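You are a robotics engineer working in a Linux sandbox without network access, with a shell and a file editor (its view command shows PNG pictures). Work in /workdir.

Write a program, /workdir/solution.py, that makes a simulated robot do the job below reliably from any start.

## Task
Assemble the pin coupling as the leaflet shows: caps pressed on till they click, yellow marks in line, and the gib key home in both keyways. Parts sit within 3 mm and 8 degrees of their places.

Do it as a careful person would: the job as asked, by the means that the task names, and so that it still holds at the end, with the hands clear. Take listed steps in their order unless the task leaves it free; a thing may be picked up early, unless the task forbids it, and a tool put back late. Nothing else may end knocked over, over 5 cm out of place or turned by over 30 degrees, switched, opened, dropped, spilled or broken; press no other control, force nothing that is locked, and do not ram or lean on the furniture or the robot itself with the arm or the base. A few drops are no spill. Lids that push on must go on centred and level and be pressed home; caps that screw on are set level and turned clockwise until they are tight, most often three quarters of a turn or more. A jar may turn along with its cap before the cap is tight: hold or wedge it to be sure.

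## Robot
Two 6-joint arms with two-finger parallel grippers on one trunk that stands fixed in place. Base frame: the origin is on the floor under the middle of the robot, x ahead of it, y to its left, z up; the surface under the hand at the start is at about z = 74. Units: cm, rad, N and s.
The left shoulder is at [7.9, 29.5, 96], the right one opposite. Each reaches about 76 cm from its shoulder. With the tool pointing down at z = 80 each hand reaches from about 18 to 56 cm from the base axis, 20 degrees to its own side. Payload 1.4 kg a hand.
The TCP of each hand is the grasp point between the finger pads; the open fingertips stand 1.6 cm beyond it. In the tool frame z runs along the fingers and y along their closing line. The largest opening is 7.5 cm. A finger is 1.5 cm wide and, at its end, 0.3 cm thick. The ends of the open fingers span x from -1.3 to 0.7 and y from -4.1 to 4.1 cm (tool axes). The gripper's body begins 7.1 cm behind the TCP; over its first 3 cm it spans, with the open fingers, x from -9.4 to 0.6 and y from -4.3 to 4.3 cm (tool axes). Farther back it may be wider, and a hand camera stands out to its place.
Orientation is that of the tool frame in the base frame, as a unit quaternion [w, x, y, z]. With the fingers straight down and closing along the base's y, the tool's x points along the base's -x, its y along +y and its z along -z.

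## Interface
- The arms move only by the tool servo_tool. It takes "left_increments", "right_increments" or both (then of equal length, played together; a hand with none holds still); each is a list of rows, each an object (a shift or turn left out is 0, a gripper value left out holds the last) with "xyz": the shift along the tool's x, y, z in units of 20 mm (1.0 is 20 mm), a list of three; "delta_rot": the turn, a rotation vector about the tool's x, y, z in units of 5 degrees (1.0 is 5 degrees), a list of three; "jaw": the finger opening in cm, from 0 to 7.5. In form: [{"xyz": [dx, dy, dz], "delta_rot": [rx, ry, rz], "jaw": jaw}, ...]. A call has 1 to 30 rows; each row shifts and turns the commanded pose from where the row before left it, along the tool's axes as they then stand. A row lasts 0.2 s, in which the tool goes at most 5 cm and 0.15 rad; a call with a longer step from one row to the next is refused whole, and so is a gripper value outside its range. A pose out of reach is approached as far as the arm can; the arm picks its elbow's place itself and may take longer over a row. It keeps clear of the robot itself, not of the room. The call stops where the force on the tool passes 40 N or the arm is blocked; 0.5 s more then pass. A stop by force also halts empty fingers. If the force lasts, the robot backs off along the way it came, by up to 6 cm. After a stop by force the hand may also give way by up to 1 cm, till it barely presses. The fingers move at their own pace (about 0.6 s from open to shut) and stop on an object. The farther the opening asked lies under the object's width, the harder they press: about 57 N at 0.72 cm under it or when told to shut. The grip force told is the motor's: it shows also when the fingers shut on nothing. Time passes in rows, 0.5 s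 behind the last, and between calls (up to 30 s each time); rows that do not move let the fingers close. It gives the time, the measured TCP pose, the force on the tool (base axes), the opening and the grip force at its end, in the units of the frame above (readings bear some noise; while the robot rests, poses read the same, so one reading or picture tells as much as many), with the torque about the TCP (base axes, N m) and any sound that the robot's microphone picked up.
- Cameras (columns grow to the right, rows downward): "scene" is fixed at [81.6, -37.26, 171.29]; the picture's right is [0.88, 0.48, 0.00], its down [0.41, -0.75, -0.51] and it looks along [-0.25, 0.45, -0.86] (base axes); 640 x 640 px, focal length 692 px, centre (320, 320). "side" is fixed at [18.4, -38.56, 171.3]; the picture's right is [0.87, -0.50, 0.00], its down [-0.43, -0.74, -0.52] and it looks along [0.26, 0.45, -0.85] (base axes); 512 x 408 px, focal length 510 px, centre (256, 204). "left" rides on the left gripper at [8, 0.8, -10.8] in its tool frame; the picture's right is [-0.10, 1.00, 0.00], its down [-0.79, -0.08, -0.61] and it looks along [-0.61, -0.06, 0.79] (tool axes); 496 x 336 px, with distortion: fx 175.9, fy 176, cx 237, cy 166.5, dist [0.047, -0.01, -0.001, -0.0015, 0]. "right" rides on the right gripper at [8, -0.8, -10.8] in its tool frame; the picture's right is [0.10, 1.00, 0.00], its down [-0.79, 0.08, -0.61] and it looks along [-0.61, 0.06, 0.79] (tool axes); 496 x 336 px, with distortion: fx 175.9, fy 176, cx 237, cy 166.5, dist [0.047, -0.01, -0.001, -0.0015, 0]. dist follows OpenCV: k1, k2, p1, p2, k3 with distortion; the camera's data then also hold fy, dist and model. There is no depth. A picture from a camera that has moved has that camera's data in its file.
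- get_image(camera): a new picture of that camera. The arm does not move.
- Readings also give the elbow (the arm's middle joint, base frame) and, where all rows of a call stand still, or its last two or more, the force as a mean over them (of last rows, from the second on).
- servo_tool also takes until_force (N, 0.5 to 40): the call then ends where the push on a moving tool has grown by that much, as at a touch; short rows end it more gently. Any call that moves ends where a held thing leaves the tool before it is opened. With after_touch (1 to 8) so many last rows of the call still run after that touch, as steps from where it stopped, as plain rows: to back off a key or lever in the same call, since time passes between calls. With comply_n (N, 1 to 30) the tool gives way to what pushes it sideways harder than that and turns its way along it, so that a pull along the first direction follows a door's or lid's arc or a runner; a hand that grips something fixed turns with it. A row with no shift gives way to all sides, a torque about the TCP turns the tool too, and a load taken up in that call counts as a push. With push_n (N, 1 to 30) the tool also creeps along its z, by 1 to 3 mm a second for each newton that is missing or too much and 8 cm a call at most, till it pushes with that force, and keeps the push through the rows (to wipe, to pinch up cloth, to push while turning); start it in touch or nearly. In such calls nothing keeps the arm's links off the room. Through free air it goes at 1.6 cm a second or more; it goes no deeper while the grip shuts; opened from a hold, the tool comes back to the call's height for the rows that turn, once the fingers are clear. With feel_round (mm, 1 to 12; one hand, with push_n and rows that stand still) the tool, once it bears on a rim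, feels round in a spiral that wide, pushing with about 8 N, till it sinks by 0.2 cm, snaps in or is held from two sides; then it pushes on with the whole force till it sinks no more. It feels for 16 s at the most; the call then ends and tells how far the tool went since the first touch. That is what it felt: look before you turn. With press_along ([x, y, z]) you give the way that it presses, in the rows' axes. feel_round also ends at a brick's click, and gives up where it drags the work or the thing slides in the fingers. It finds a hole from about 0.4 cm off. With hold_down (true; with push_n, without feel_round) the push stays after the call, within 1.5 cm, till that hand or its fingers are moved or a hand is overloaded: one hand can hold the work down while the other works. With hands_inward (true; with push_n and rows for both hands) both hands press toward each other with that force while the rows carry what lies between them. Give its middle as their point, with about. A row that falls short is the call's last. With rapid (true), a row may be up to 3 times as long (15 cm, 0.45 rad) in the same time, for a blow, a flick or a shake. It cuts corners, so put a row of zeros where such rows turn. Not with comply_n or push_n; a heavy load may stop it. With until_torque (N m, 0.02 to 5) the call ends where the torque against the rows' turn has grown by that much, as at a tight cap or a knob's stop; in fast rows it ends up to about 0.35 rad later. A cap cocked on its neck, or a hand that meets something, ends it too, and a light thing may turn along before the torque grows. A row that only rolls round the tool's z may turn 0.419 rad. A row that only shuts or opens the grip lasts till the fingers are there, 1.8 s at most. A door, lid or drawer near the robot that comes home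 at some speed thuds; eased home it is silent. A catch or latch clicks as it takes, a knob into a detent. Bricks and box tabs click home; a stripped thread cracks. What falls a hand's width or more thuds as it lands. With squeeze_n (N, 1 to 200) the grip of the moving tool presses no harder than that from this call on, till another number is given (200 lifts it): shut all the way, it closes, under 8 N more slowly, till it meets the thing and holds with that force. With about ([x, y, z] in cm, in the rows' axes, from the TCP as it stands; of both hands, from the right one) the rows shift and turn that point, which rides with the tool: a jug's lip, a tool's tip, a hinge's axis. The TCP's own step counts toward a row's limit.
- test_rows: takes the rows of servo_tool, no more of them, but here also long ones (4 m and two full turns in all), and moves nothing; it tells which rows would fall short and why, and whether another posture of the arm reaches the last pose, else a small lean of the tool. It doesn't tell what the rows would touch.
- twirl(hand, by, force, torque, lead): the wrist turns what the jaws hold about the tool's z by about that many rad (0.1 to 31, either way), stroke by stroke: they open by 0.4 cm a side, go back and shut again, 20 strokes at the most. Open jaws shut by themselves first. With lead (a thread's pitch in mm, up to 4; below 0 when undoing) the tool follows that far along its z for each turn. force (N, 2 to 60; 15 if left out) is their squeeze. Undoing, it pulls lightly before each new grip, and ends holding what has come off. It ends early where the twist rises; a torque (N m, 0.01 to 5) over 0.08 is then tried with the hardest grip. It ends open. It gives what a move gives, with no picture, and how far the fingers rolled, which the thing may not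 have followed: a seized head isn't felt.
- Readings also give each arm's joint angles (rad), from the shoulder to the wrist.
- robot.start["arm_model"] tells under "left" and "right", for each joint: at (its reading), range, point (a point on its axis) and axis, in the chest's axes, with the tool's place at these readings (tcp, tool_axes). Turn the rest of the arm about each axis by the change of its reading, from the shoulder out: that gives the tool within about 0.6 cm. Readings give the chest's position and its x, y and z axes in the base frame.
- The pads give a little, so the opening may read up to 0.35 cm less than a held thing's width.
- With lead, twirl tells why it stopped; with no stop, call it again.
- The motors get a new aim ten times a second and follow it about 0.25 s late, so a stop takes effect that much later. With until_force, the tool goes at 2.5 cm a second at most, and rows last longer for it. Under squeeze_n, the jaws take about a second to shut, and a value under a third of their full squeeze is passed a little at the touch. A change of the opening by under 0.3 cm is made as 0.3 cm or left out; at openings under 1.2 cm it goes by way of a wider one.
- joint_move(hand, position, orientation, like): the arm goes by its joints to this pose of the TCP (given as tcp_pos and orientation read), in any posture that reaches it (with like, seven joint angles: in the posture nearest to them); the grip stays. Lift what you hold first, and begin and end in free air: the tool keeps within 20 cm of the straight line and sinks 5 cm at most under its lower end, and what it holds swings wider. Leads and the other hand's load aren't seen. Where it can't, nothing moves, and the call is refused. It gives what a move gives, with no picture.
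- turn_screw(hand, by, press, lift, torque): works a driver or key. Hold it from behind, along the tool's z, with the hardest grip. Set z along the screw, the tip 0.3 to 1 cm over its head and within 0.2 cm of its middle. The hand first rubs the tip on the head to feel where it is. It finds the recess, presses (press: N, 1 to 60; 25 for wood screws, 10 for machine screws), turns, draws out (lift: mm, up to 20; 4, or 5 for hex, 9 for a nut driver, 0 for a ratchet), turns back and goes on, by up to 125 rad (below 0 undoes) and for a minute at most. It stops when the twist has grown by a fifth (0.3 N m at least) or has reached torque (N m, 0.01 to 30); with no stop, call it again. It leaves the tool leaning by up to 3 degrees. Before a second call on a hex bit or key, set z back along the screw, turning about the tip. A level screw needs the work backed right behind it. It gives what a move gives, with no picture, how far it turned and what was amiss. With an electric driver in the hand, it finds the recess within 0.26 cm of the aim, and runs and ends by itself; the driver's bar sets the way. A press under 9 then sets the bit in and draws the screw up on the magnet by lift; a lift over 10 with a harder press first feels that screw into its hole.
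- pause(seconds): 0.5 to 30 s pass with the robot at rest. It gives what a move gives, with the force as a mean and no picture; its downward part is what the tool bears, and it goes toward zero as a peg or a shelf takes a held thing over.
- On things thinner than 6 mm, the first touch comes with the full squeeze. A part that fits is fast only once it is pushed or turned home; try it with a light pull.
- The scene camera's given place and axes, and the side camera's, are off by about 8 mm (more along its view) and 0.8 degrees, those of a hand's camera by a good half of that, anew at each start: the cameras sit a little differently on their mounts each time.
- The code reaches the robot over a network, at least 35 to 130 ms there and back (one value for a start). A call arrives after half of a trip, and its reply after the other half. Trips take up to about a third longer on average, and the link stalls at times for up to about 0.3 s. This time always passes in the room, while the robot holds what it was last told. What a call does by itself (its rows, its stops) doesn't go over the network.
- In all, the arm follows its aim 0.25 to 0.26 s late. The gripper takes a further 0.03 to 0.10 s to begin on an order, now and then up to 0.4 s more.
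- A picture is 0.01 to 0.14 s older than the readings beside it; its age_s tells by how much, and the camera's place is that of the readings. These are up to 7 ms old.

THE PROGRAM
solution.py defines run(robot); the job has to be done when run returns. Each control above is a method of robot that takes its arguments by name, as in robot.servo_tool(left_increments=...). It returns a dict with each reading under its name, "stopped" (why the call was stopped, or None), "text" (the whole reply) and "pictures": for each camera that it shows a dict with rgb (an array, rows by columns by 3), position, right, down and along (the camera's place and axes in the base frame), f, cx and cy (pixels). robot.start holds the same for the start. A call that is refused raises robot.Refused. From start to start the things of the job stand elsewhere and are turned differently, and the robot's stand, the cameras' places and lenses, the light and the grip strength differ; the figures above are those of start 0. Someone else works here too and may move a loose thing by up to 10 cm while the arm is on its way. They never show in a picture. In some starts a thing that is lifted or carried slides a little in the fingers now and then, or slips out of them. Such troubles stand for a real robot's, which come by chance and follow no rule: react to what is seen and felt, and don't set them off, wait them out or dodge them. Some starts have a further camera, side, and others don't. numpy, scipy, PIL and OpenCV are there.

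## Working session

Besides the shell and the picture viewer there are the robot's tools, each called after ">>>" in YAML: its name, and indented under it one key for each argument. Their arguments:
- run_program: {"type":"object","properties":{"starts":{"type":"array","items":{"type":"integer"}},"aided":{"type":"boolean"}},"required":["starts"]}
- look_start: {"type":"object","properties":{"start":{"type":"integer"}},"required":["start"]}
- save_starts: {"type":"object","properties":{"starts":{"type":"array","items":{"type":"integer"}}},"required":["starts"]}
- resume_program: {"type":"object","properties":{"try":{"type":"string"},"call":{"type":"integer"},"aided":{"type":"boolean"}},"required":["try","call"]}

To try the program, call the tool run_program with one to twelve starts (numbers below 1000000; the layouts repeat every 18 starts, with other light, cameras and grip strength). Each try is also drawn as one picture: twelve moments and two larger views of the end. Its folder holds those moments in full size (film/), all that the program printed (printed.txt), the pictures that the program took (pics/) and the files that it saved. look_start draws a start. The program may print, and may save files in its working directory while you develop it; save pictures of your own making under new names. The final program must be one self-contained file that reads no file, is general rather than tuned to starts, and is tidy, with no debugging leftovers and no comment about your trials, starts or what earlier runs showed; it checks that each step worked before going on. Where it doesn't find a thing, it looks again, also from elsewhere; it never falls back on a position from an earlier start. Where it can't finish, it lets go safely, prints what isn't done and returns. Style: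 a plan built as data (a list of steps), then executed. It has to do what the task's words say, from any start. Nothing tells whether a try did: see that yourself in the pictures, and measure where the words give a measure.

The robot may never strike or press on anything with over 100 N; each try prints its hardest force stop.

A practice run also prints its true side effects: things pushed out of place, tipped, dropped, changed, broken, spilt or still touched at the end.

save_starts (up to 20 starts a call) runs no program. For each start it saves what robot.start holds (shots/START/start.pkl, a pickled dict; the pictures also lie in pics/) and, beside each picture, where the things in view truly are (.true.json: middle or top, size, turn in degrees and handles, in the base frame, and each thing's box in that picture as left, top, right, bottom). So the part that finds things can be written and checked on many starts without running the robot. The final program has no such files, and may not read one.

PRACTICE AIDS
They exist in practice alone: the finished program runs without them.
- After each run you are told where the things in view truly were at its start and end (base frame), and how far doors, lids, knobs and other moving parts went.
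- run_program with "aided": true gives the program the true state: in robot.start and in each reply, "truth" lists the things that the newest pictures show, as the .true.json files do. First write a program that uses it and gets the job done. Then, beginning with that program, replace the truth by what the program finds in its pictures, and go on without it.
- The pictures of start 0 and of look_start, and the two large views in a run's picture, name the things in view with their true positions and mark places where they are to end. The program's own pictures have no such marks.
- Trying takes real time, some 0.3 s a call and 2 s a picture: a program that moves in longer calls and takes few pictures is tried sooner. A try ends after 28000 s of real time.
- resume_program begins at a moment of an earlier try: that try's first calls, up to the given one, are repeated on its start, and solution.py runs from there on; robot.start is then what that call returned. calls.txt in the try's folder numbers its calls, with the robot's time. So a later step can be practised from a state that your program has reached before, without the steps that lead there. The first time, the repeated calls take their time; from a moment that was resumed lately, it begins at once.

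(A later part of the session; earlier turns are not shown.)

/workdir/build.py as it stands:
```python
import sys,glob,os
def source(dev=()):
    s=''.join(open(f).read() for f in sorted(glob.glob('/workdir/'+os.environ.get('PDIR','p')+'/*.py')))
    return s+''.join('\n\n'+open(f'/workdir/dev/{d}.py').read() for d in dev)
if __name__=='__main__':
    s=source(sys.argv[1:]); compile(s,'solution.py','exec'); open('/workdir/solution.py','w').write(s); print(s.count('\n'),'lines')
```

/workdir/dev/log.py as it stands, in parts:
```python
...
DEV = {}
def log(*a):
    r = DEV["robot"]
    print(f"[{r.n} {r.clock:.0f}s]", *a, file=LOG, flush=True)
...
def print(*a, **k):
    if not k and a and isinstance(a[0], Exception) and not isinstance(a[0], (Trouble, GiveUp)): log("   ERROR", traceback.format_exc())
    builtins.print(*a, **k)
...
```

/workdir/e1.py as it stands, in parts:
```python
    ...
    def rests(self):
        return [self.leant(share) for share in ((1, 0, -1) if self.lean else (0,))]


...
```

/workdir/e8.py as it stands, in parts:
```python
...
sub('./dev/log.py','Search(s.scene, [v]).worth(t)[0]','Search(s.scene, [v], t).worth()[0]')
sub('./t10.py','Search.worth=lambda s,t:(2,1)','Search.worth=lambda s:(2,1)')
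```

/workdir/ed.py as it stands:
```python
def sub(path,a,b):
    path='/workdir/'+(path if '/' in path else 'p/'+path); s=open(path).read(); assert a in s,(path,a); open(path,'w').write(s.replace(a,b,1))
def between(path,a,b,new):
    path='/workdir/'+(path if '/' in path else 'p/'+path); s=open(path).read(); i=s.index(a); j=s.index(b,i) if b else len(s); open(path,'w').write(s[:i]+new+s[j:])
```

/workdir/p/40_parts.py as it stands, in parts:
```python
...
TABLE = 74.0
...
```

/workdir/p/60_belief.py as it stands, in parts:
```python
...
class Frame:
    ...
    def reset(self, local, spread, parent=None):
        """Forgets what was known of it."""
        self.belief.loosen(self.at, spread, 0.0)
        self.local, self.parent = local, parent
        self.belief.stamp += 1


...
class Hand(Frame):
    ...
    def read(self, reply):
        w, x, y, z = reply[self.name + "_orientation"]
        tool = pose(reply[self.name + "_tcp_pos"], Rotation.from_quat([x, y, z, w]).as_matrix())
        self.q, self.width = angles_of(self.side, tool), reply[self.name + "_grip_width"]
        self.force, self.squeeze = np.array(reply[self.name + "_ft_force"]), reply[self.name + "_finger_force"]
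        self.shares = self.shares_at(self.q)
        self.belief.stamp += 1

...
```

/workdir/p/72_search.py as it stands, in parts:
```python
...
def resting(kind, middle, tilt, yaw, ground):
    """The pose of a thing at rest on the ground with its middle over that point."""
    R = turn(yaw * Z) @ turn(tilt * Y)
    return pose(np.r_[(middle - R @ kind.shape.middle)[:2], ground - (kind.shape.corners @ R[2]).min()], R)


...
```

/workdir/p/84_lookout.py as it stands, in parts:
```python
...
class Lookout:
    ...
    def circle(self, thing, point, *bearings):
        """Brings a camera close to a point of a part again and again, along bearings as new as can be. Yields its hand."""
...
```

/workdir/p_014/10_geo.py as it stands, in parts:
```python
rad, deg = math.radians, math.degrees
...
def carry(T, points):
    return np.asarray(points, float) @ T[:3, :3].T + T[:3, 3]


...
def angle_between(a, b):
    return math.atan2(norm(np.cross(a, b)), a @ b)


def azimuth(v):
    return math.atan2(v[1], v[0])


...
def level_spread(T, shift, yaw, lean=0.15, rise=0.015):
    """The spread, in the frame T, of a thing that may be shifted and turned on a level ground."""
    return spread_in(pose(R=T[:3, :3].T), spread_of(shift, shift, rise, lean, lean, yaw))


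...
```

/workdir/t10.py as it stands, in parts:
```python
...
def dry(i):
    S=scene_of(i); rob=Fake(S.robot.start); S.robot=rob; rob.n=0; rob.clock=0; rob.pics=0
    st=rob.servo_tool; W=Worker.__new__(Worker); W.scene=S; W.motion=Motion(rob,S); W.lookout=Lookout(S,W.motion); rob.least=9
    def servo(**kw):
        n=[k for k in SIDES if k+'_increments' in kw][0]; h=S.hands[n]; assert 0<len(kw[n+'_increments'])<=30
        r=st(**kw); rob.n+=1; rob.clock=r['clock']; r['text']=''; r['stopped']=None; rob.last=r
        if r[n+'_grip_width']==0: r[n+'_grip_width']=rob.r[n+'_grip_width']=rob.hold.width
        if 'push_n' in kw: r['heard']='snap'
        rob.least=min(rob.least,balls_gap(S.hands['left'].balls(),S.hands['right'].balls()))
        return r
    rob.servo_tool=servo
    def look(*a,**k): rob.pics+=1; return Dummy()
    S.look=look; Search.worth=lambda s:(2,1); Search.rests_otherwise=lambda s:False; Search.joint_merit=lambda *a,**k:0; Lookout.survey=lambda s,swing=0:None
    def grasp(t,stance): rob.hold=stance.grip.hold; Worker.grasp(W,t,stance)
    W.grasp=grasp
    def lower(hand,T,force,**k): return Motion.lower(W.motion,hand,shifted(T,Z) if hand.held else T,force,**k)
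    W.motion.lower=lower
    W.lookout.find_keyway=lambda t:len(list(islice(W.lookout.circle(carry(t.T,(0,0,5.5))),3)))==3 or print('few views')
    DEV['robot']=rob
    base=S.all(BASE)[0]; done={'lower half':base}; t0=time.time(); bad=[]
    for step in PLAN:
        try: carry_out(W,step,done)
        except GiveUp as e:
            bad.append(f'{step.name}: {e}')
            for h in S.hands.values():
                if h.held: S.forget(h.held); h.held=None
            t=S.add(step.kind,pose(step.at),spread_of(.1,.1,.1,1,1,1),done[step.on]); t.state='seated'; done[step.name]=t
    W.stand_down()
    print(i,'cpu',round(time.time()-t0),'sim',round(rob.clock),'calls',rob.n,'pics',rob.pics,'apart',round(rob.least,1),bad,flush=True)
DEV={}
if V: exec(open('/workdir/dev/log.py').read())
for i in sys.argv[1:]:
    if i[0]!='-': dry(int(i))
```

```bash
cd /workdir && python3 - <<'EOF'
from ed import *
sub('./t10.py', "Search.rests_otherwise=lambda s:False; ", "")
sub('./t10.py', "W.lookout.circle(carry(t.T,(0,0,5.5)))", "W.lookout.circle(t,carry(t.T,(0,0,5.5)))")
sub('./t10.py', "    DEV['robot']=rob\n", """    DEV['robot']=rob
    def lose(t):
        tilt=deg(angle_between(t.T[:3,2],Z)); rests=[r for r in t.kind.rests if r>=0]; r=min([r for r in rests if r>=tilt-3] or rests[-1:]) if tilt>40 else 0
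        T=resting(t.kind,t.middle,rad(r),azimuth(t.T[:3,2]),TABLE); t.reset(T,level_spread(T,.1,2)); t.depth=0; t.checked=False
    S.lose=lose
    def inspect(t):
        if not t.depth: lose(t)
        n=len(list(islice(W.lookout.circle(t,t.middle),3))); t.checked=True
        if n<3: print('few views',n)
    W.lookout.inspect=inspect
    for t in S.things: t.checked=True; t.merit=1.8
""")
sub('./t10.py', "if V: exec(open('/workdir/dev/log.py').read())", "if V: exec(open('/workdir/dev/log.py').read())\nif '-l' in sys.argv: exec(open('/workdir/dev/lay.py').read())")
EOF
python3 build.py rec log snap goon; head -12 t9.py; (timeout 500 python3 t10.py 0 5 > /tmp/a.txt 2>&1 & timeout 500 python3 t10.py -v -l 3 > /tmp/b.txt 2>&1; wait); tail -5 /tmp/a.txt; grep -E "LAY|PICK|PUT|STEP|TROUB|Error|cpu|few" /tmp/b.txt | cut -c1-150 | tail -70
```

```text
2839 lines
exec(open('/workdir/off.py').read())
def scene_of(i):
    "scene from the start pictures, with the truth's things"
    r=R(); r.start=pickle.load(open(f'/workdir/shots/{i}/start.pkl','rb')); S=Scene(r)
    try: ths=pickle.load(open(f'/workdir/v/layout{i}.pkl','rb'))
    except FileNotFoundError:
        views=[S.picture(c,r.start['pictures'][c]) for c in ('scene','side','left','right') if c in r.start['pictures']]
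        Search(S,views).find_all()
        tr=truth_of(i)
        pairs=[(min(S.all(NAMES.get(t['name'],CAP)),key=lambda x:norm(x.middle-t['centre'])).middle,t['centre']) for t in tr if S.all(NAMES.get(t['name'],CAP))]
        pairs=np.array([p for p in pairs if norm(p[0]-p[1])<3]); a,b=pairs[:,0,:2],pairs[:,1,:2]; ca,cb=a.mean(0),b.mean(0)
        an=math.atan2(((a-ca)[:,0]*(b-cb)[:,1]-(a-ca)[:,1]*(b-cb)[:,0]).sum(),((a-ca)*(b-cb)).sum())
0 cpu 14 sim 433 calls 259 pics 290 apart 5.2 []
5 cpu 16 sim 453 calls 263 pics 289 apart 5.1 []
[96 195s] PICK washer [49.  17.7 76. ]  right tilt 46 head 42 open 3.6 cost 1.4
[103 206s] PUT washer [ 53.47 -13.38  79.68] (2.7,) pin
[109 218s] LAY buffer [ 46.39 -23.78  75.33] axis [ 0.93 -0.03  0.37]
[109 218s] PICK buffer [ 48.8 -22.7  74. ]  right tilt 51 head 33 open 3.6 cost 1.3
[115 226s] PUT buffer [ 45.65 -23.75  75.02] () None
[119 235s] STEP buffer 1
[122 249s] PICK buffer [ 45.59 -23.75  75.1 ] lying right tilt -15 head -2 open 3.6 cost 1.9
[128 258s] PUT buffer [53.48 -8.57 80.07] (2.3,) pin
[135 271s] STEP buffer 2
[135 271s] PICK buffer [ 34.3 -25.3  74. ]  right tilt 25 head 12 open 3.6 cost 0.4
[141 279s] PUT buffer [ 53.47 -13.38  80.08] (2.3,) pin
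[148 290s] LAY cap [39.68  0.73 75.85] axis [-0.15  0.92  0.37]
[148 290s] PICK cap [50.12 -1.77 74.  ]  left tilt -25 head 90 open 3.0 cost 5.2
[155 302s] PUT cap [39.76  0.23 74.73] () None
[159 313s] STEP cap 1
[162 327s] PICK cap [39.77  0.19 74.79] lying right tilt -15 head 99 open 3.0 cost 2.6
[170 343s] PUT cap [53.48 -8.56 81.77] (0.6,) pin
[178 358s] LAY cap [ 42.41 -17.12  76.55] axis [ 0.68 -0.63  0.37]
[178 358s] PICK cap [ 46.56 -33.67  74.  ]  right tilt 51 head -30 open 3.0 cost 1.8
[185 369s] PUT cap [ 42.03 -16.77  74.73] () None
[192 390s] LAY cap [ 49.91 -21.45  76.19] axis [ 0.17 -0.5  -0.85]
[192 390s] PICK cap [ 42.   -16.74  74.79] lying right tilt 46 head -43 open 3.0 cost 1.1
[198 397s] PUT cap [ 49.82 -21.18  75.35] () None
[202 405s] STEP cap 2
[205 416s] PICK cap [ 49.91 -21.45  75.1 ] lying right tilt 40 head 10 open 3.0 cost 1.6
[212 427s]    TROUBLE the fingers missed the cap
[215 440s] PICK cap [31.98 -6.36 74.  ]  right tilt 25 head 45 open 3.0 cost 0.8
[221 447s] PUT cap [ 53.47 -13.37  81.78] (0.6,) pin
[229 459s] STEP upper half
[229 459s] PICK upper half [ 60.6 -28.7  74. ]  right tilt 33 head 42 open 5.2 cost 0.7
[235 466s] PUT upper half [ 51.07 -10.97  80.18] (2.75, 1.5) lower half
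[241 475s] LAY shaft [62.11  4.4  78.5 ] axis [-0.33  0.8   0.5 ]
[241 475s] PICK shaft [69.3 15.5 74. ]  left tilt 46 head -33 open 3.4 cost 1.8
[247 482s] PUT shaft [63.13  1.91 74.87] () None
[252 496s] STEP shaft
[256 510s] PICK shaft [63.28  1.53 75.  ] lying left tilt 40 head -68 open 3.4 cost 2.7
[263 522s] PUT shaft [30. -8. 74.] () None
[270 545s] PICK shaft [30. -8. 74.]  right tilt 25 head 90 open 3.4 cost 0.3
[277 560s] PUT shaft [ 51.07 -10.97  80.78] (2.8,) upper half
[286 586s] LAY gib key [60.5   1.78 76.97] axis [-0.79  0.22  0.57]
[286 586s] PICK gib key [56.13  8.8  74.6 ]  left tilt 25 head 41 open 3.56 cost 3.4
[294 599s] PUT gib key [61.93  0.96 74.25] () None
[298 609s] STEP gib key
[302 624s] PICK gib key [62.48  1.64 74.3 ] lying left tilt 51 head -16 open 2.8 cost 2.8
[310 638s]    TROUBLE the fingers missed the gib key
[314 650s] PICK gib key [62.48  1.64 74.3 ] lying right tilt 51 head -16 open 2.8 cost 3.5
[321 658s]    TROUBLE the fingers missed the gib key
[325 669s] PICK gib key [62.48  1.64 74.3 ] lying left tilt 51 head -16 open 2.8 cost 5.8
[332 677s]    TROUBLE the fingers missed the gib key
[336 689s] PICK gib key [62.48  1.64 74.3 ] lying right tilt 51 head -16 open 2.8 cost 6.5
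[343 697s]    TROUBLE the fingers missed the gib key
[347 708s] PICK gib key [62.48  1.64 74.3 ] lying left tilt 46 head -38 open 3.47 cost 7.0
[354 715s]    TROUBLE the fingers missed the gib key
[358 727s] PICK gib key [62.48  1.64 74.3 ] lying left tilt 51 head 6 open 3.47 cost 7.5
[366 742s]    TROUBLE the fingers missed the gib key
[370 754s] PICK gib key [62.48  1.64 74.3 ] lying right tilt 51 head 6 open 3.47 cost 7.4
[377 762s]    TROUBLE the fingers missed the gib key
[381 773s] PICK gib key [62.48  1.64 74.3 ] lying left tilt 46 head -16 open 2.8 cost 10.0
[388 781s]    TROUBLE the fingers missed the gib key
[392 793s] PICK gib key [62.48  1.64 74.3 ] lying right tilt 51 head -16 open 2.8 cost 10.4
[399 801s]    TROUBLE the fingers missed the gib key
[403 812s] PICK gib key [62.48  1.64 74.3 ] lying left tilt 51 head 6 open 3.47 cost 11.3
[410 820s]    TROUBLE the fingers missed the gib key
[414 833s] PICK gib key [62.48  1.64 74.3 ] lying right tilt 46 head 6 open 3.47 cost 10.9
[421 840s]    TROUBLE the fingers missed the gib key
[425 851s] PICK gib key [62.48  1.64 74.3 ] lying left tilt 46 head -38 open 3.47 cost 11.0
[432 858s]    TROUBLE the fingers missed the gib key
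[436 870s] PICK gib key [62.48  1.64 74.3 ] lying left tilt 46 head 6 open 3.47 cost 13.8
[444 885s]    TROUBLE the fingers missed the gib key
3 cpu 38 sim 889 calls 445 pics 295 apart 5.5 ['gib key: the gib key could not be put in']
```

```bash
cd /workdir && python3 build.py rec log snap goon lay && df -h . | tail -1 && du -sh runs
```

```text
2874 lines
/dev/vda        252G   13G   69G  16% /
11G	runs
```

>>> run_program:
  starts: [90,91,92,93,94,95,96,98,99,100,103,105]
  aided: true

```text
start 90: the program ran to its end; ended at 1503 s after 976 calls; force stops 0; side effects: none; picture: runs/015_start90/film.png
truly, at the start (base frame, cm): drive pin middle [50.2, 20.8, 76.2], turned 7.0 degrees; brass pin washer middle [46.9, 43.9, 76.2], turned -93.0 degrees; rubber buffer middle [64.2, 5.8, 74.8], turned -58.0 degrees; drive pin middle [37.8, 54.5, 76.2], turned -46.0 degrees; brass pin washer middle [46.6, 39.1, 76.2], turned -93.0 degrees; rubber buffer middle [49.4, -28.2, 74.8], turned 151.0 degrees; drive pin middle [39.2, 22.4, 76.2], turned -52.0 degrees; brass pin washer middle [46.4, 34.3, 76.2], turned -93.0 degrees; rubber buffer middle [59.6, -5.1, 74.8], turned 113.0 degrees; drive pin middle [43.5, 16.4, 76.2], turned -126.0 degrees; brass pin washer middle [46.1, 29.5, 76.2], turned -93.0 degrees; rubber buffer middle [48.1, -9.7, 74.8], turned 7.0 degrees; centring piece middle [64.9, 24.8, 75.1], turned 125.0 degrees; upper coupling half middle [64.4, -18.5, 75.7], turned 171.0 degrees; keywayed shaft middle [49.2, 57.2, 77.1], turned 2.0 degrees; gib key middle [56.8, 32.4, 76.5], turned -99.0 degrees
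truly, at the end (base frame, cm): brass pin washer middle [46.9, 43.9, 76.2], turned -93.0 degrees; rubber buffer middle [53.4, 6.6, 80.9], turned -45.0 degrees; drive pin middle [37.8, 54.5, 76.2], turned -46.0 degrees; brass pin washer middle [46.6, 39.1, 76.2], turned -93.0 degrees; rubber buffer middle [49.4, -28.2, 74.8], turned 151.0 degrees; drive pin middle [39.2, 22.4, 76.2], turned -52.0 degrees; rubber buffer middle [53.4, 11.4, 80.9], turned 133.0 degrees; rubber buffer middle [48.1, -9.7, 74.8], turned 7.0 degrees; upper coupling half middle [51.0, 9.0, 81.9], turned -90.0 degrees; keywayed shaft middle [51.0, 9.0, 83.9], turned -92.0 degrees; gib key middle [53.8, 26.0, 74.3], turned -134.0 degrees; red retaining cap middle [29.5, -22.1, 74.5], turned -11.0 degrees; red retaining cap middle [44.8, -19.3, 74.5], turned -91.0 degrees; red retaining cap middle [53.4, 6.6, 82.3], turned -14.0 degrees; red retaining cap middle [53.4, 11.4, 82.3], turned -141.0 degrees; pin block middle [38.0, 36.0, 75.0], turned -90.0 degrees
a close look shows no part there
the fingers missed the buffer
the fingers missed the cap
no way for the left hand
a close look shows no part there
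Not done: gib key

start 91: the program ran to its end; ended at 1050 s after 708 calls; force stops 0; side effects: none; picture: runs/015_start91/film.png
truly, at the start (base frame, cm): drive pin middle [29.3, 29.2, 76.2], turned 81.0 degrees; brass pin washer middle [47.7, 34.2, 76.2], turned -102.0 degrees; rubber buffer middle [34.2, -19.4, 74.8], turned -138.0 degrees; drive pin middle [62.2, 3.0, 76.2], turned 83.0 degrees; brass pin washer middle [46.7, 29.5, 76.2], turned -102.0 degrees; rubber buffer middle [67.7, 2.8, 74.8], turned 179.0 degrees; drive pin middle [41.6, 8.7, 76.2], turned 162.0 degrees; brass pin washer middle [45.7, 24.8, 76.2], turned -102.0 degrees; rubber buffer middle [40.8, -23.4, 74.8], turned -127.0 degrees; drive pin middle [58.8, 1.7, 74.8], turned -122.0 degrees; brass pin washer middle [44.8, 20.1, 76.2], turned -102.0 degrees; rubber buffer middle [32.6, -23.8, 74.8], turned 88.0 degrees; centring piece middle [55.2, 19.8, 75.1], turned 152.0 degrees; upper coupling half middle [49.4, -13.8, 75.7], turned 68.0 degrees; keywayed shaft middle [65.5, 42.7, 77.1], turned -138.0 degrees; gib key middle [59.9, 22.2, 76.5], turned -88.0 degrees
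truly, at the end (base frame, cm): drive pin middle [29.3, 29.2, 76.2], turned 81.0 degrees; brass pin washer middle [47.7, 34.2, 76.2], turned -102.0 degrees; rubber buffer middle [34.2, -19.4, 74.8], turned -138.0 degrees; brass pin washer middle [46.7, 29.5, 76.2], turned -102.0 degrees; rubber buffer middle [53.3, 6.4, 80.9], turned 137.0 degrees; rubber buffer middle [53.4, 1.7, 80.9], turned -85.0 degrees; drive pin middle [58.8, 1.7, 74.8], turned -122.0 degrees; rubber buffer middle [32.6, -23.8, 74.8], turned 88.0 degrees; centring piece middle [51.0, 4.0, 79.7], turned -153.0 degrees; upper coupling half middle [50.9, 4.1, 81.9], turned -90.0 degrees; keywayed shaft middle [51.0, 4.1, 83.9], turned -90.0 degrees; gib key middle [51.7, 13.4, 74.3], turned -35.0 degrees; red retaining cap middle [34.5, -38.5, 74.5], turned -81.0 degrees; red retaining cap middle [67.8, 13.3, 74.5], turned 173.0 degrees; red retaining cap middle [53.4, 1.6, 82.3], turned 57.0 degrees; red retaining cap middle [53.4, 6.4, 82.3], turned 178.0 degrees
a close look shows no part there
Not done: gib key

start 92: the program ran to its end; ended at 1654 s after 1121 calls; force stops 1, the hardest at 265 N; side effects: none; picture: runs/015_start92/film.png
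truly, at the start (base frame, cm): drive pin middle [58.6, -6.1, 76.2], turned -134.0 degrees; brass pin washer middle [39.4, 27.2, 76.2], turned -85.0 degrees; rubber buffer middle [53.7, 5.2, 74.8], turned -130.0 degrees; drive pin middle [46.2, 4.6, 76.2], turned -156.0 degrees; brass pin washer middle [39.8, 22.4, 76.2], turned -85.0 degrees; rubber buffer middle [36.1, -4.9, 74.8], turned 32.0 degrees; drive pin middle [60.1, 23.0, 76.2], turned -34.0 degrees; brass pin washer middle [40.3, 17.7, 76.2], turned -85.0 degrees; rubber buffer middle [53.9, -44.6, 74.8], turned 145.0 degrees; drive pin middle [60.1, 5.6, 76.2], turned -39.0 degrees; brass pin washer middle [40.7, 12.9, 76.2], turned -85.0 degrees; rubber buffer middle [34.3, -48.9, 74.8], turned -142.0 degrees; centring piece middle [49.1, 10.8, 75.1], turned -34.0 degrees; upper coupling half middle [34.1, -21.8, 75.7], turned 179.0 degrees; keywayed shaft middle [39.3, 2.7, 77.1], turned 25.0 degrees; gib key middle [53.4, 12.7, 76.5], turned -92.0 degrees
truly, at the end (base frame, cm): brass pin washer middle [39.4, 27.2, 76.2], turned -85.0 degrees; rubber buffer middle [48.4, -3.6, 80.9], turned -158.0 degrees; rubber buffer middle [48.4, -8.4, 80.9], turned -21.0 degrees; drive pin middle [60.1, 23.0, 76.2], turned -34.0 degrees; rubber buffer middle [53.9, -44.6, 74.8], turned 145.0 degrees; drive pin middle [60.1, 5.6, 76.2], turned -39.0 degrees; brass pin washer middle [40.7, 13.0, 76.3], turned -85.0 degrees; rubber buffer middle [34.3, -48.9, 74.8], turned -142.0 degrees; upper coupling half middle [46.0, -6.0, 81.9], turned -90.0 degrees; keywayed shaft middle [46.0, -6.0, 83.9], turned -91.0 degrees; gib key middle [44.4, 1.8, 74.7], turned 130.0 degrees; red retaining cap middle [48.4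, -8.4, 82.3], turned -59.0 degrees; red retaining cap middle [40.2, -42.1, 74.5], turned -11.0 degrees; red retaining cap middle [63.8, -9.2, 74.5], turned 82.0 degrees; red retaining cap middle [48.4, -3.6, 82.3], turned 83.0 degrees; pin block middle [33.0, 21.0, 75.0], turned -90.0 degrees
the right hand can't reach that far
the fingers missed the cap
the cap doesn't go in
the cap doesn't go in
the cap doesn't go in
the cap hasn't stayed in its place
a close look shows no part there
a close look shows no part there
Not done: gib key

start 93: the program ran to its end; ended at 1647 s after 1192 calls; force stops 0; side effects: none; picture: runs/015_start93/film.png
truly, at the start (base frame, cm): drive pin middle [43.6, 11.6, 76.2], turned 29.0 degrees; brass pin washer middle [49.5, 27.3, 76.2], turned -93.0 degrees; rubber buffer middle [34.3, -25.3, 74.8], turned -138.0 degrees; drive pin middle [34.7, 0.8, 76.2], turned 91.0 degrees; brass pin washer middle [49.2, 22.5, 76.2], turned -93.0 degrees; rubber buffer middle [54.7, -42.9, 74.8], turned -160.0 degrees; drive pin middle [68.2, 20.7, 76.2], turned 169.0 degrees; brass pin washer middle [49.0, 17.7, 76.2], turned -93.0 degrees; rubber buffer middle [48.8, -22.7, 74.8], turned -117.0 degrees; drive pin middle [39.2, -22.0, 76.2], turned -147.0 degrees; brass pin washer middle [48.7, 13.0, 76.2], turned -93.0 degrees; rubber buffer middle [33.3, -38.9, 74.8], turned 68.0 degrees; centring piece middle [66.5, 2.2, 75.1], turned 161.0 degrees; upper coupling half middle [60.6, -28.7, 75.7], turned -48.0 degrees; keywayed shaft middle [69.3, 15.5, 77.1], turned 87.0 degrees; gib key middle [56.1, 8.4, 76.5], turned -94.0 degrees
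truly, at the end (base frame, cm): brass pin washer middle [49.5, 27.3, 76.2], turned -93.0 degrees; rubber buffer middle [53.3, -13.4, 80.9], turned -140.0 degrees; drive pin middle [43.1, -12.9, 74.7], turned 7.0 degrees; brass pin washer middle [49.2, 22.5, 76.2], turned -93.0 degrees; rubber buffer middle [54.7, -42.9, 74.8], turned -160.0 degrees; drive pin middle [68.2, 20.7, 76.2], turned 169.0 degrees; rubber buffer middle [53.3, -8.6, 80.9], turned -123.0 degrees; rubber buffer middle [33.3, -38.9, 74.8], turned 68.0 degrees; upper coupling half middle [50.9, -11.0, 81.9], turned -90.0 degrees; keywayed shaft middle [70.1, 10.1, 75.0], turned 16.0 degrees; gib key middle [53.6, -2.8, 74.3], turned -126.0 degrees; red retaining cap middle [53.4, -13.4, 82.3], turned 105.0 degrees; red retaining cap middle [53.0, -19.8, 74.8], turned -164.0 degrees; red retaining cap middle [52.7, -34.9, 74.8], turned 166.0 degrees; red retaining cap middle [53.4, -8.6, 82.3], turned -82.0 degrees; pin block middle [38.0, 16.0, 75.0], turned -90.0 degrees
the fingers missed the pin
a close look shows no part there
a close look shows no part there
the cap doesn't go in
the fingers missed the cap
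the cap doesn't go in
the cap hasn't stayed in its place
the fingers missed the cap
Not done: shaft, gib key

start 94: the program ran to its end; ended at 1461 s after 942 calls; force stops 2, the hardest at 42 N; side effects: none; picture: runs/015_start94/film.png
truly, at the start (base frame, cm): drive pin middle [43.3, 7.3, 75.0], turned 130.0 degrees; brass pin washer middle [49.6, 21.8, 76.2], turned -99.0 degrees; rubber buffer middle [38.4, -45.6, 74.8], turned -146.0 degrees; drive pin middle [45.3, -13.0, 77.0], turned -85.0 degrees; brass pin washer middle [48.8, 17.0, 76.2], turned -99.0 degrees; rubber buffer middle [38.8, -52.5, 74.8], turned 26.0 degrees; drive pin middle [37.0, -6.0, 76.2], turned -27.0 degrees; brass pin washer middle [48.1, 12.3, 76.2], turned -99.0 degrees; rubber buffer middle [62.4, -12.9, 74.8], turned 121.0 degrees; drive pin middle [41.1, -5.6, 76.2], turned -58.0 degrees; brass pin washer middle [47.4, 7.6, 76.2], turned -99.0 degrees; rubber buffer middle [64.1, -36.6, 74.8], turned -54.0 degrees; centring piece middle [46.1, -3.4, 75.1], turned -41.0 degrees; upper coupling half middle [47.4, -39.2, 75.7], turned 10.0 degrees; keywayed shaft middle [64.6, 1.6, 77.1], turned 174.0 degrees; gib key middle [57.5, 12.5, 76.5], turned -90.0 degrees
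truly, at the end (base frame, cm): brass pin washer middle [49.5, 21.8, 76.2], turned -99.0 degrees; rubber buffer middle [38.4, -45.6, 74.8], turned -146.0 degrees; brass pin washer middle [48.8, 17.0, 76.2], turned -99.0 degrees; rubber buffer middle [38.8, -52.5, 74.8], turned 26.0 degrees; drive pin middle [37.0, -6.0, 76.2], turned -27.0 degrees; rubber buffer middle [53.4, -8.6, 80.9], turned 28.0 degrees; drive pin middle [41.1, -5.6, 76.2], turned -58.0 degrees; rubber buffer middle [53.4, -13.4, 80.9], turned -53.0 degrees; upper coupling half middle [51.0, -10.9, 81.9], turned -91.0 degrees; keywayed shaft middle [51.0, -10.9, 83.9], turned -93.0 degrees; gib key middle [51.0, -12.3, 83.0], turned -92.0 degrees; red retaining cap middle [53.4, -13.4, 82.3], turned 120.0 degrees; red retaining cap middle [32.0, -0.2, 74.8], turned -37.0 degrees; red retaining cap middle [29.3, -29.1, 74.5], turned -108.0 degrees; red retaining cap middle [53.4, -8.6, 82.3], turned 99.0 degrees; pin block middle [38.1, 13.9, 75.0], turned -88.0 degrees
a close look shows no part there
the cap doesn't go in
a close look shows no part there
The coupling is assembled.

start 95: the program ran to its end; ended at 1402 s after 905 calls; force stops 1, the hardest at 40 N; side effects: none; picture: runs/015_start95/film.png
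truly, at the start (base frame, cm): drive pin middle [64.2, 13.4, 76.2], turned -71.0 degrees; brass pin washer middle [38.0, 28.2, 76.2], turned -90.0 degrees; rubber buffer middle [21.7, -3.4, 74.8], turned 32.0 degrees; drive pin middle [34.2, 6.3, 76.2], turned -21.0 degrees; brass pin washer middle [38.0, 23.4, 76.2], turned -90.0 degrees; rubber buffer middle [21.7, -41.5, 74.8], turned -23.0 degrees; drive pin middle [21.7, 20.9, 76.2], turned 27.0 degrees; brass pin washer middle [38.0, 18.6, 76.2], turned -90.0 degrees; rubber buffer middle [43.7, -32.0, 74.8], turned -60.0 degrees; drive pin middle [54.8, 30.4, 76.2], turned -124.0 degrees; brass pin washer middle [38.0, 13.8, 76.2], turned -90.0 degrees; rubber buffer middle [29.3, -11.1, 74.8], turned 101.0 degrees; centring piece middle [28.8, 5.8, 75.1], turned -173.0 degrees; upper coupling half middle [32.7, -21.5, 75.7], turned 29.0 degrees; keywayed shaft middle [49.5, -0.4, 77.1], turned -6.0 degrees; gib key middle [45.8, 14.0, 76.5], turned -88.0 degrees
truly, at the end (base frame, cm): brass pin washer middle [38.0, 28.2, 76.2], turned -90.0 degrees; rubber buffer middle [43.4, -8.4, 80.9], turned 100.0 degrees; rubber buffer middle [21.7, -41.5, 74.8], turned -23.0 degrees; drive pin middle [21.7, 20.9, 76.2], turned 27.0 degrees; rubber buffer middle [43.7, -32.0, 74.8], turned -60.0 degrees; drive pin middle [54.8, 30.4, 76.2], turned -124.0 degrees; brass pin washer middle [38.0, 13.8, 76.2], turned -90.0 degrees; rubber buffer middle [43.4, -3.6, 80.9], turned 40.0 degrees; upper coupling half middle [41.0, -6.0, 81.9], turned -90.0 degrees; keywayed shaft middle [58.2, -4.1, 75.0], turned 171.0 degrees; gib key middle [47.0, 8.1, 74.3], turned -57.0 degrees; red retaining cap middle [37.6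, -32.9, 74.5], turned 158.0 degrees; red retaining cap middle [43.4, -3.6, 82.3], turned 58.0 degrees; red retaining cap middle [43.4, -8.4, 82.3], turned 131.0 degrees; red retaining cap middle [51.8, -32.8, 74.5], turned 111.0 degrees; washer rail middle [38.0, 21.0, 75.2], turned -90.0 degrees
the pin isn't where it was
a close look shows no part there
a close look shows no part there
Not done: shaft, gib key

start 96: the program ran to its end; ended at 2499 s after 1284 calls; force stops 1, the hardest at 40 N; side effects: none; picture: runs/015_start96/film.png
truly, at the start (base frame, cm): drive pin middle [69.8, 10.8, 76.2], turned -125.0 degrees; brass pin washer middle [52.2, 24.6, 76.2], turned -88.0 degrees; rubber buffer middle [41.7, -37.6, 74.8], turned 179.0 degrees; drive pin middle [49.2, 30.7, 76.2], turned 22.0 degrees; brass pin washer middle [52.3, 19.8, 76.2], turned -88.0 degrees; rubber buffer middle [46.3, -26.1, 74.8], turned 162.0 degrees; drive pin middle [42.5, 9.7, 76.2], turned 26.0 degrees; brass pin washer middle [52.5, 15.0, 76.2], turned -88.0 degrees; rubber buffer middle [38.5, -12.9, 74.8], turned -69.0 degrees; drive pin middle [40.0, -6.8, 76.2], turned -150.0 degrees; brass pin washer middle [52.6, 10.2, 76.2], turned -88.0 degrees; rubber buffer middle [54.9, -27.2, 74.8], turned -131.0 degrees; centring piece middle [50.5, 39.0, 75.1], turned -105.0 degrees; upper coupling half middle [60.9, -17.4, 75.7], turned -151.0 degrees; keywayed shaft middle [51.9, 44.7, 77.1], turned 10.0 degrees; gib key middle [63.0, 24.6, 76.5], turned -82.0 degrees
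truly, at the end (base frame, cm): drive pin middle [60.3, 6.2, 74.7], turned 152.0 degrees; brass pin washer middle [52.2, 24.6, 76.2], turned -88.0 degrees; rubber buffer middle [41.7, -37.6, 74.8], turned 179.0 degrees; drive pin middle [49.2, 30.7, 76.2], turned 22.0 degrees; brass pin washer middle [52.3, 19.8, 76.2], turned -88.0 degrees; rubber buffer middle [46.3, -26.1, 74.8], turned 162.0 degrees; rubber buffer middle [58.4, -3.4, 80.9], turned -127.0 degrees; upper coupling half middle [56.0, -1.0, 81.9], turned -90.0 degrees; keywayed shaft middle [56.0, -0.9, 83.9], turned -93.0 degrees; gib key middle [63.0, 24.6, 76.5], turned -82.0 degrees; red retaining cap middle [58.4, 1.4, 82.3], turned 35.0 degrees; red retaining cap middle [36.4, 25.0, 74.5], turned 20.0 degrees; red retaining cap middle [58.4, -3.4, 82.3], turned 97.0 degrees; red retaining cap middle [55.7, -38.9, 74.5], turned 156.0 degrees; pin block middle [43.0, 26.0, 75.0], turned -90.0 degrees; washer rail middle [52.4, 17.4, 75.2], turned -88.0 degrees
a close look shows no part there
a close look shows no part there
the cap doesn't go in
the fingers missed the cap
the shaft hasn't stayed in its place
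a close look shows no part there
the shaft isn't where it was
the shaft hasn't stayed in its place
the shaft isn't where it was
a close look shows no part there
the shaft isn't where it was
a close look shows no part there
the shaft isn't where it was
a close look shows no part there
the shaft isn't where it was
the shaft isn't where it was
the shaft isn't where it was
a close look shows no part there
Not done: shaft, gib key

start 98: the program ran to its end; ended at 1304 s after 867 calls; force stops 0; side effects: none; picture: runs/015_start98/film.png
truly, at the start (base frame, cm): drive pin middle [62.2, 22.7, 76.2], turned 61.0 degrees; brass pin washer middle [37.7, 17.3, 76.2], turned -101.0 degrees; rubber buffer middle [32.4, -36.4, 74.8], turned 95.0 degrees; drive pin middle [50.9, -10.8, 76.2], turned 90.0 degrees; brass pin washer middle [36.8, 12.6, 76.2], turned -101.0 degrees; rubber buffer middle [48.4, -32.0, 74.8], turned -106.0 degrees; drive pin middle [30.7, -10.1, 76.2], turned 142.0 degrees; brass pin washer middle [35.9, 7.9, 76.2], turned -101.0 degrees; rubber buffer middle [53.5, -27.9, 74.8], turned 19.0 degrees; drive pin middle [44.3, -21.0, 77.0], turned 12.0 degrees; brass pin washer middle [35.1, 3.1, 76.2], turned -101.0 degrees; rubber buffer middle [43.2, -38.4, 74.8], turned 16.0 degrees; centring piece middle [38.1, 23.8, 75.1], turned -169.0 degrees; upper coupling half middle [41.3, -55.8, 75.7], turned 107.0 degrees; keywayed shaft middle [43.1, 20.4, 77.1], turned 146.0 degrees; gib key middle [49.0, 4.2, 76.5], turned -90.0 degrees
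truly, at the end (base frame, cm): drive pin middle [62.2, 22.7, 76.2], turned 61.0 degrees; brass pin washer middle [37.6, 17.8, 76.2], turned -102.0 degrees; rubber buffer middle [32.4, -36.4, 74.8], turned 95.0 degrees; brass pin washer middle [36.7, 12.9, 76.2], turned -100.0 degrees; rubber buffer middle [43.4, -18.4, 80.9], turned -119.0 degrees; drive pin middle [27.9, 18.0, 76.9], turned 120.0 degrees; rubber buffer middle [43.2, -38.4, 74.8], turned 16.0 degrees; upper coupling half middle [41.0, -16.0, 81.9], turned -90.0 degrees; keywayed shaft middle [41.0, -16.0, 83.9], turned -97.0 degrees; gib key middle [45.5, -3.0, 74.3], turned 154.0 degrees; red retaining cap middle [57.8, -12.2, 74.5], turned -126.0 degrees; red retaining cap middle [25.1, -2.3, 74.8], turned 124.0 degrees; red retaining cap middle [43.4, -18.4, 82.3], turned -129.0 degrees; red retaining cap middle [43.4, -13.6, 82.3], turned 35.0 degrees; washer rail middle [36.2, 10.6, 75.2], turned -101.0 degrees; pin block middle [27.9, 10.7, 75.0], turned -90.0 degrees
the fingers missed the pin
the cap doesn't go in
the shaft hasn't stayed in its place
no way for the right hand
Not done: gib key

start 99: the program ran to its end; ended at 2119 s after 1151 calls; force stops 3, the hardest at 52 N; side effects: none; picture: runs/015_start99/film.png
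truly, at the start (base frame, cm): drive pin middle [69.0, 32.5, 76.2], turned -111.0 degrees; brass pin washer middle [45.1, 30.2, 76.2], turned -74.0 degrees; rubber buffer middle [35.8, -11.8, 74.8], turned -34.0 degrees; drive pin middle [43.9, 41.5, 76.2], turned 27.0 degrees; brass pin washer middle [46.4, 25.5, 76.2], turned -74.0 degrees; rubber buffer middle [47.0, -25.1, 74.8], turned 58.0 degrees; drive pin middle [63.9, 22.3, 76.2], turned 136.0 degrees; brass pin washer middle [47.8, 20.9, 76.2], turned -74.0 degrees; rubber buffer middle [52.3, -6.0, 74.8], turned 40.0 degrees; drive pin middle [34.8, 0.7, 76.2], turned -147.0 degrees; brass pin washer middle [49.1, 16.3, 76.2], turned -74.0 degrees; rubber buffer middle [40.8, -20.5, 74.8], turned 95.0 degrees; centring piece middle [65.5, 39.3, 75.1], turned -101.0 degrees; upper coupling half middle [50.9, -15.7, 75.7], turned -3.0 degrees; keywayed shaft middle [42.3, 10.5, 77.1], turned 29.0 degrees; gib key middle [58.7, 28.8, 76.5], turned -86.0 degrees
truly, at the end (base frame, cm): drive pin middle [69.0, 32.5, 76.2], turned -111.0 degrees; brass pin washer middle [45.0, 29.9, 76.2], turned -74.0 degrees; rubber buffer middle [53.3, 1.6, 80.9], turned -10.0 degrees; drive pin middle [43.9, 41.5, 76.2], turned 27.0 degrees; brass pin washer middle [46.4, 25.3, 76.2], turned -74.0 degrees; rubber buffer middle [47.0, -25.1, 74.8], turned 58.0 degrees; rubber buffer middle [53.3, 6.4, 80.9], turned -10.0 degrees; rubber buffer middle [40.8, -20.5, 74.8], turned 95.0 degrees; upper coupling half middle [50.9, 3.9, 81.9], turned -90.0 degrees; keywayed shaft middle [51.0, 4.0, 83.9], turned -89.0 degrees; gib key middle [55.7, 17.9, 74.3], turned -69.0 degrees; red retaining cap middle [28.8, -27.0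, 74.5], turned -64.0 degrees; red retaining cap middle [53.4, 6.4, 82.3], turned -174.0 degrees; red retaining cap middle [53.4, 1.6, 82.3], turned 34.0 degrees; red retaining cap middle [38.9, -27.5, 74.5], turned 109.0 degrees; pin block middle [38.0, 31.0, 75.0], turned -90.0 degrees
the fingers missed the cap
a close look shows no part there
the shaft isn't where it was
a close look shows no part there
a close look shows no part there
a close look shows no part there
a close look shows no part there
a close look shows no part there
a close look shows no part there
a close look shows no part there
a close look shows no part there
a close look shows no part there
a close look shows no part there
a close look shows no part there
a close look shows no part there
a close look shows no part there
a close look shows no part there
a close look shows no part there
Not done: gib key

start 100: the program ran to its end; ended at 2362 s after 1254 calls; force stops 0; side effects: cp cap3 on the floor; picture: runs/015_start100/film.png
truly, at the start (base frame, cm): drive pin middle [50.6, 8.4, 76.2], turned 64.0 degrees; brass pin washer middle [45.4, 36.8, 76.2], turned -92.0 degrees; rubber buffer middle [66.3, 9.1, 74.8], turned 34.0 degrees; drive pin middle [36.0, 7.7, 76.2], turned 38.0 degrees; brass pin washer middle [45.3, 32.0, 76.2], turned -92.0 degrees; rubber buffer middle [45.8, -41.9, 74.8], turned 7.0 degrees; drive pin middle [31.4, 21.8, 76.2], turned 22.0 degrees; brass pin washer middle [45.1, 27.2, 76.2], turned -92.0 degrees; rubber buffer middle [40.2, 4.5, 74.8], turned -70.0 degrees; drive pin middle [56.3, 39.3, 76.2], turned 107.0 degrees; brass pin washer middle [44.9, 22.4, 76.2], turned -92.0 degrees; rubber buffer middle [49.9, -20.4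, 74.8], turned 32.0 degrees; centring piece middle [60.2, 19.6, 75.4], turned 46.0 degrees; upper coupling half middle [63.9, -14.7, 75.7], turned -17.0 degrees; keywayed shaft middle [53.0, 32.4, 77.1], turned -168.0 degrees; gib key middle [65.6, 17.4, 76.5], turned -67.0 degrees
truly, at the end (base frame, cm): drive pin middle [32.6, 0.5, 74.7], turned 176.0 degrees; brass pin washer middle [45.4, 36.8, 76.2], turned -92.0 degrees; rubber buffer middle [66.3, 9.1, 74.8], turned 34.0 degrees; brass pin washer middle [45.3, 32.0, 76.2], turned -92.0 degrees; rubber buffer middle [45.8, -41.9, 74.8], turned 7.0 degrees; drive pin middle [56.3, 39.3, 76.2], turned 107.0 degrees; rubber buffer middle [53.4, -3.4, 80.9], turned 14.0 degrees; upper coupling half middle [51.0, -1.0, 81.9], turned -90.0 degrees; keywayed shaft middle [51.0, -1.0, 83.9], turned -92.0 degrees; gib key middle [50.4, 9.9, 74.3], turned -175.0 degrees; red retaining cap middle [31.0, -28.8, 74.5], turned -60.0 degrees; red retaining cap middle [53.4, -3.4, 82.4], turned 84.0 degrees; red retaining cap middle [53.4, 1.4, 82.3], turned -97.0 degrees; pin block middle [38.0, 26.0, 75.0], turned -90.0 degrees; washer rail middle [45.2, 29.6, 75.2], turned -92.0 degrees; shaft block middle [62.9, 23.7, 75.0], turned -67.0 degrees
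the centring piece doesn't go in
the pin isn't where it was
the pin isn't where it was
a close look shows no part there
a close look shows no part there
a close look shows no part there
the fingers missed the cap
a close look shows no part there
a close look shows no part there
a close look shows no part there
a close look shows no part there
a close look shows no part there
a close look shows no part there
a close look shows no part there
a close look shows no part there
a close look shows no part there
a close look shows no part there
a close look shows no part there
a close look shows no part there
a close look shows no part there
a close look shows no part there
a close look shows no part there
a close look shows no part there
a close look shows no part there
Not done: gib key

start 103: the program ran to its end; ended at 1661 s after 1002 calls; force stops 0; side effects: cp cap3 on the floor; picture: runs/015_start103/film.png
truly, at the start (base frame, cm): drive pin middle [45.9, 10.4, 76.2], turned -161.0 degrees; brass pin washer middle [49.2, 32.0, 76.2], turned -92.0 degrees; rubber buffer middle [41.7, -36.7, 74.8], turned 37.0 degrees; drive pin middle [32.7, 15.0, 76.2], turned -41.0 degrees; brass pin washer middle [49.1, 27.2, 76.2], turned -92.0 degrees; rubber buffer middle [33.3, -7.8, 74.8], turned 117.0 degrees; drive pin middle [42.2, -3.2, 76.2], turned 123.0 degrees; brass pin washer middle [48.9, 22.4, 76.2], turned -92.0 degrees; rubber buffer middle [30.3, -0.3, 74.8], turned 28.0 degrees; drive pin middle [30.7, 5.9, 76.2], turned 19.0 degrees; brass pin washer middle [48.8, 17.6, 76.2], turned -92.0 degrees; rubber buffer middle [40.3, -45.0, 74.8], turned 125.0 degrees; centring piece middle [64.5, 16.2, 75.1], turned -100.0 degrees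; upper coupling half middle [59.3, -37.4, 75.7], turned 96.0 degrees; keywayed shaft middle [49.9, 45.3, 77.1], turned -16.0 degrees; gib key middle [60.3, 23.5, 76.5], turned -98.0 degrees
truly, at the end (base frame, cm): brass pin washer middle [49.2, 32.0, 76.2], turned -92.0 degrees; rubber buffer middle [41.7, -36.7, 74.8], turned 37.0 degrees; drive pin middle [32.7, 15.0, 76.2], turned -41.0 degrees; brass pin washer middle [49.1, 27.2, 76.2], turned -92.0 degrees; rubber buffer middle [53.3, -3.3, 80.9], turned 131.0 degrees; rubber buffer middle [53.4, 1.4, 80.9], turned 56.0 degrees; drive pin middle [30.7, 5.9, 76.2], turned 19.0 degrees; rubber buffer middle [40.3, -45.0, 74.8], turned 125.0 degrees; upper coupling half middle [50.9, -1.0, 81.9], turned -90.0 degrees; keywayed shaft middle [50.9, -0.9, 83.9], turned -89.0 degrees; gib key middle [60.8, 13.5, 74.3], turned 5.0 degrees; red retaining cap middle [53.4, 1.4, 82.3], turned 23.0 degrees; red retaining cap middle [53.4, -3.4, 82.3], turned -119.0 degrees; red retaining cap middle [36.6, -26.8, 74.8], turned -166.0 degrees; red retaining cap middle [-25.9, -53.7, 0.8], turned -147.0 degrees; pin block middle [38.0, 26.0, 75.0], turned -90.0 degrees
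the fingers missed the pin
the cap left the fingers
the fingers missed the cap
a close look shows no part there
a close look shows no part there
a close look shows no part there
a close look shows no part there
a close look shows no part there
a close look shows no part there
a close look shows no part there
Not done: gib key

start 105: the program ran to its end; ended at 2061 s after 1174 calls; force stops 1, the hardest at 40 N; side effects: none; picture: runs/015_start105/film.png
truly, at the start (base frame, cm): drive pin middle [32.8, 11.5, 76.2], turned 66.0 degrees; brass pin washer middle [46.2, 37.3, 76.2], turned -88.0 degrees; rubber buffer middle [53.0, -12.9, 74.8], turned 126.0 degrees; drive pin middle [71.1, 38.1, 76.2], turned 46.0 degrees; brass pin washer middle [46.4, 32.5, 76.2], turned -88.0 degrees; rubber buffer middle [36.0, 2.4, 74.8], turned 16.0 degrees; drive pin middle [35.9, 38.9, 76.2], turned -129.0 degrees; brass pin washer middle [46.5, 27.7, 76.2], turned -88.0 degrees; rubber buffer middle [54.7, -18.9, 74.8], turned -88.0 degrees; drive pin middle [55.0, 8.6, 76.2], turned 101.0 degrees; brass pin washer middle [46.7, 22.9, 76.2], turned -88.0 degrees; rubber buffer middle [36.4, -28.0, 74.8], turned 88.0 degrees; centring piece middle [31.8, 31.9, 75.1], turned -88.0 degrees; upper coupling half middle [53.4, -28.4, 75.7], turned 9.0 degrees; keywayed shaft middle [53.2, 37.0, 77.1], turned -99.0 degrees; gib key middle [68.1, 18.6, 76.5], turned -55.0 degrees
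truly, at the end (base frame, cm): brass pin washer middle [46.2, 37.3, 76.2], turned -88.0 degrees; rubber buffer middle [53.3, 1.4, 80.9], turned 172.0 degrees; drive pin middle [71.1, 38.1, 76.2], turned 46.0 degrees; brass pin washer middle [46.4, 32.5, 76.2], turned -88.0 degrees; rubber buffer middle [36.0, 2.4, 74.8], turned 16.0 degrees; drive pin middle [35.9, 38.9, 76.2], turned -129.0 degrees; rubber buffer middle [53.4, -3.4, 80.9], turned -96.0 degrees; rubber buffer middle [36.4, -28.0, 74.8], turned 88.0 degrees; upper coupling half middle [50.9, -1.0, 81.9], turned -90.0 degrees; keywayed shaft middle [50.9, -1.0, 83.9], turned -90.0 degrees; gib key middle [60.3, 6.7, 74.3], turned 27.0 degrees; red retaining cap middle [35.8, -31.8, 74.5], turned -171.0 degrees; red retaining cap middle [53.4, 1.4, 82.3], turned -159.0 degrees; red retaining cap middle [53.4, -3.4, 82.3], turned 15.0 degrees; red retaining cap middle [32.3, -28.7, 74.5], turned -82.0 degrees; pin block middle [38.0, 26.0, 75.0], turned -90.0 degrees
the pin left the fingers
the pin left the fingers
a close look shows no part there
a close look shows no part there
a close look shows no part there
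a close look shows no part there
a close look shows no part there
a close look shows no part there
a close look shows no part there
a close look shows no part there
a close look shows no part there
a close look shows no part there
Not done: gib key
```

```bash
cd /workdir; for s in 92 94 95 96 99 105; do echo "== $s"; grep -n -E "STOP.*(passed|blocked|over 40|40 N|limit)" runs/015_start$s/log.txt | cut -c1-260; done; cat lg.py
```

```text
== 92
49:[114 190s]    STOP {'until_force': 14.0} stopped in row 2 (right hand): the force on the tool passed its limit at 265 N (the readings are from after the stop); the commanded pose is now the measured one F [ 6.2  1.7 -0.7] [] {'stopped in row 2 (right hand)'
== 94
81:[187 353s]    STOP {'push_n': 12.0, 'press_along': [0.9693426151276006, 0.006239699345614479, 0.24563379378592018], 'feel_round': 3} stopped in row 5 (left hand): the force on the tool passed its limit at 42 N (the readings are from after the stop); the com
86:[195 360s]    STOP {'push_n': 17.0, 'press_along': [0.9672780052046925, 0.002190851268429105, 0.253709402304986]} stopped in row 5 (left hand): the force on the tool passed its limit at 40 N (the readings are from after the stop); the commanded pose is now 
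== 95
256:[517 720s]    STOP {'push_n': 30, 'press_along': [0.9116346783464393, -0.0014219850944886365, 0.4109990160506024]} stopped in row 5 (right hand): the force on the tool passed its limit at 40 N (the readings are from after the stop); the commanded pose is n
== 96
282:[590 942s]    STOP {'squeeze_n': 35} stopped in row 1 (left hand): the force on the tool passed its limit at 40 N (the readings are from after the stop); the commanded pose is now the measured one F [ 2.  -0.4 -1.5] [] {'stopped in row 1 (left hand)': 'the
== 99
106:[246 355s]    STOP {'push_n': 12.0, 'press_along': [0.9582335907193801, -0.0006470138604291167, 0.28598595593159165], 'feel_round': 3} stopped in row 5 (right hand): the force on the tool passed its limit at 51 N (the readings are from after the stop); the
111:[254 360s]    STOP {'push_n': 17.0, 'press_along': [0.9700843731864802, -0.0024725686528372314, 0.24275542280997367]} stopped in row 5 (right hand): the force on the tool passed its limit at 47 N (the readings are from after the stop); the commanded pose i
247:[532 714s]    STOP {'push_n': 30, 'press_along': [0.9846091175385634, -0.03016850310174046, 0.1721474573745709]} stopped in row 5 (right hand): the force on the tool passed its limit at 52 N (the readings are from after the stop); the commanded pose is now
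== 105
269:[593 852s]    STOP {} stopped in row 5 (right hand): the force on the tool passed its limit at 40 N (the readings are from after the stop); the commanded pose is now the measured one F [8.  6.5 1.4] [] {'stopped in row 5 (right hand)': 'the force on the to
import sys,re
def lines(p):
    for l in open(p if p.endswith('.txt') else p+'/log.txt'):
        l=l.rstrip()
        l=re.sub(r"'(left|right)_mean force': \[[^]]*\],? ?|'stops so far': ('[^']*'|\d+),? ?|'stopped in row[^:]*: (\"[^\"]*\"|'[^']*'),? ?|; the commanded pose is now the measured one|np.float64| \[\] ","",l)
        if re.search(r"STOP \{[^}]*\} None F \[[^]]*\] ?\{\}",l) and 'push_n' not in l: continue
        l=re.sub(r" sig \[[^]]*\]","",l); l=re.sub(r"^\[(\d+) \d+s\]",r"[\1 ",l); l=re.sub(r"'press_along': \[[^]]*\],? ?","",l); l=l.replace("stopped in row","row").replace("'until_force'","uf").replace("{}","")
        l=re.sub(r" +"," ",l).replace("[ ","[").replace(" ]","]")
        yield l
if __name__=='__main__':
    a,b=(int(sys.argv[2]),int(sys.argv[3])) if len(sys.argv)>3 else (0,1e9); pat=sys.argv[4] if len(sys.argv)>4 else ''
    n=0;last=None
    for l in lines(sys.argv[1]):
        m=re.match(r"\[(\d+) ",l); n=int(m[1]) if m else n
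        if a<=n<=b and re.search(pat,l): print(l[:230])
```

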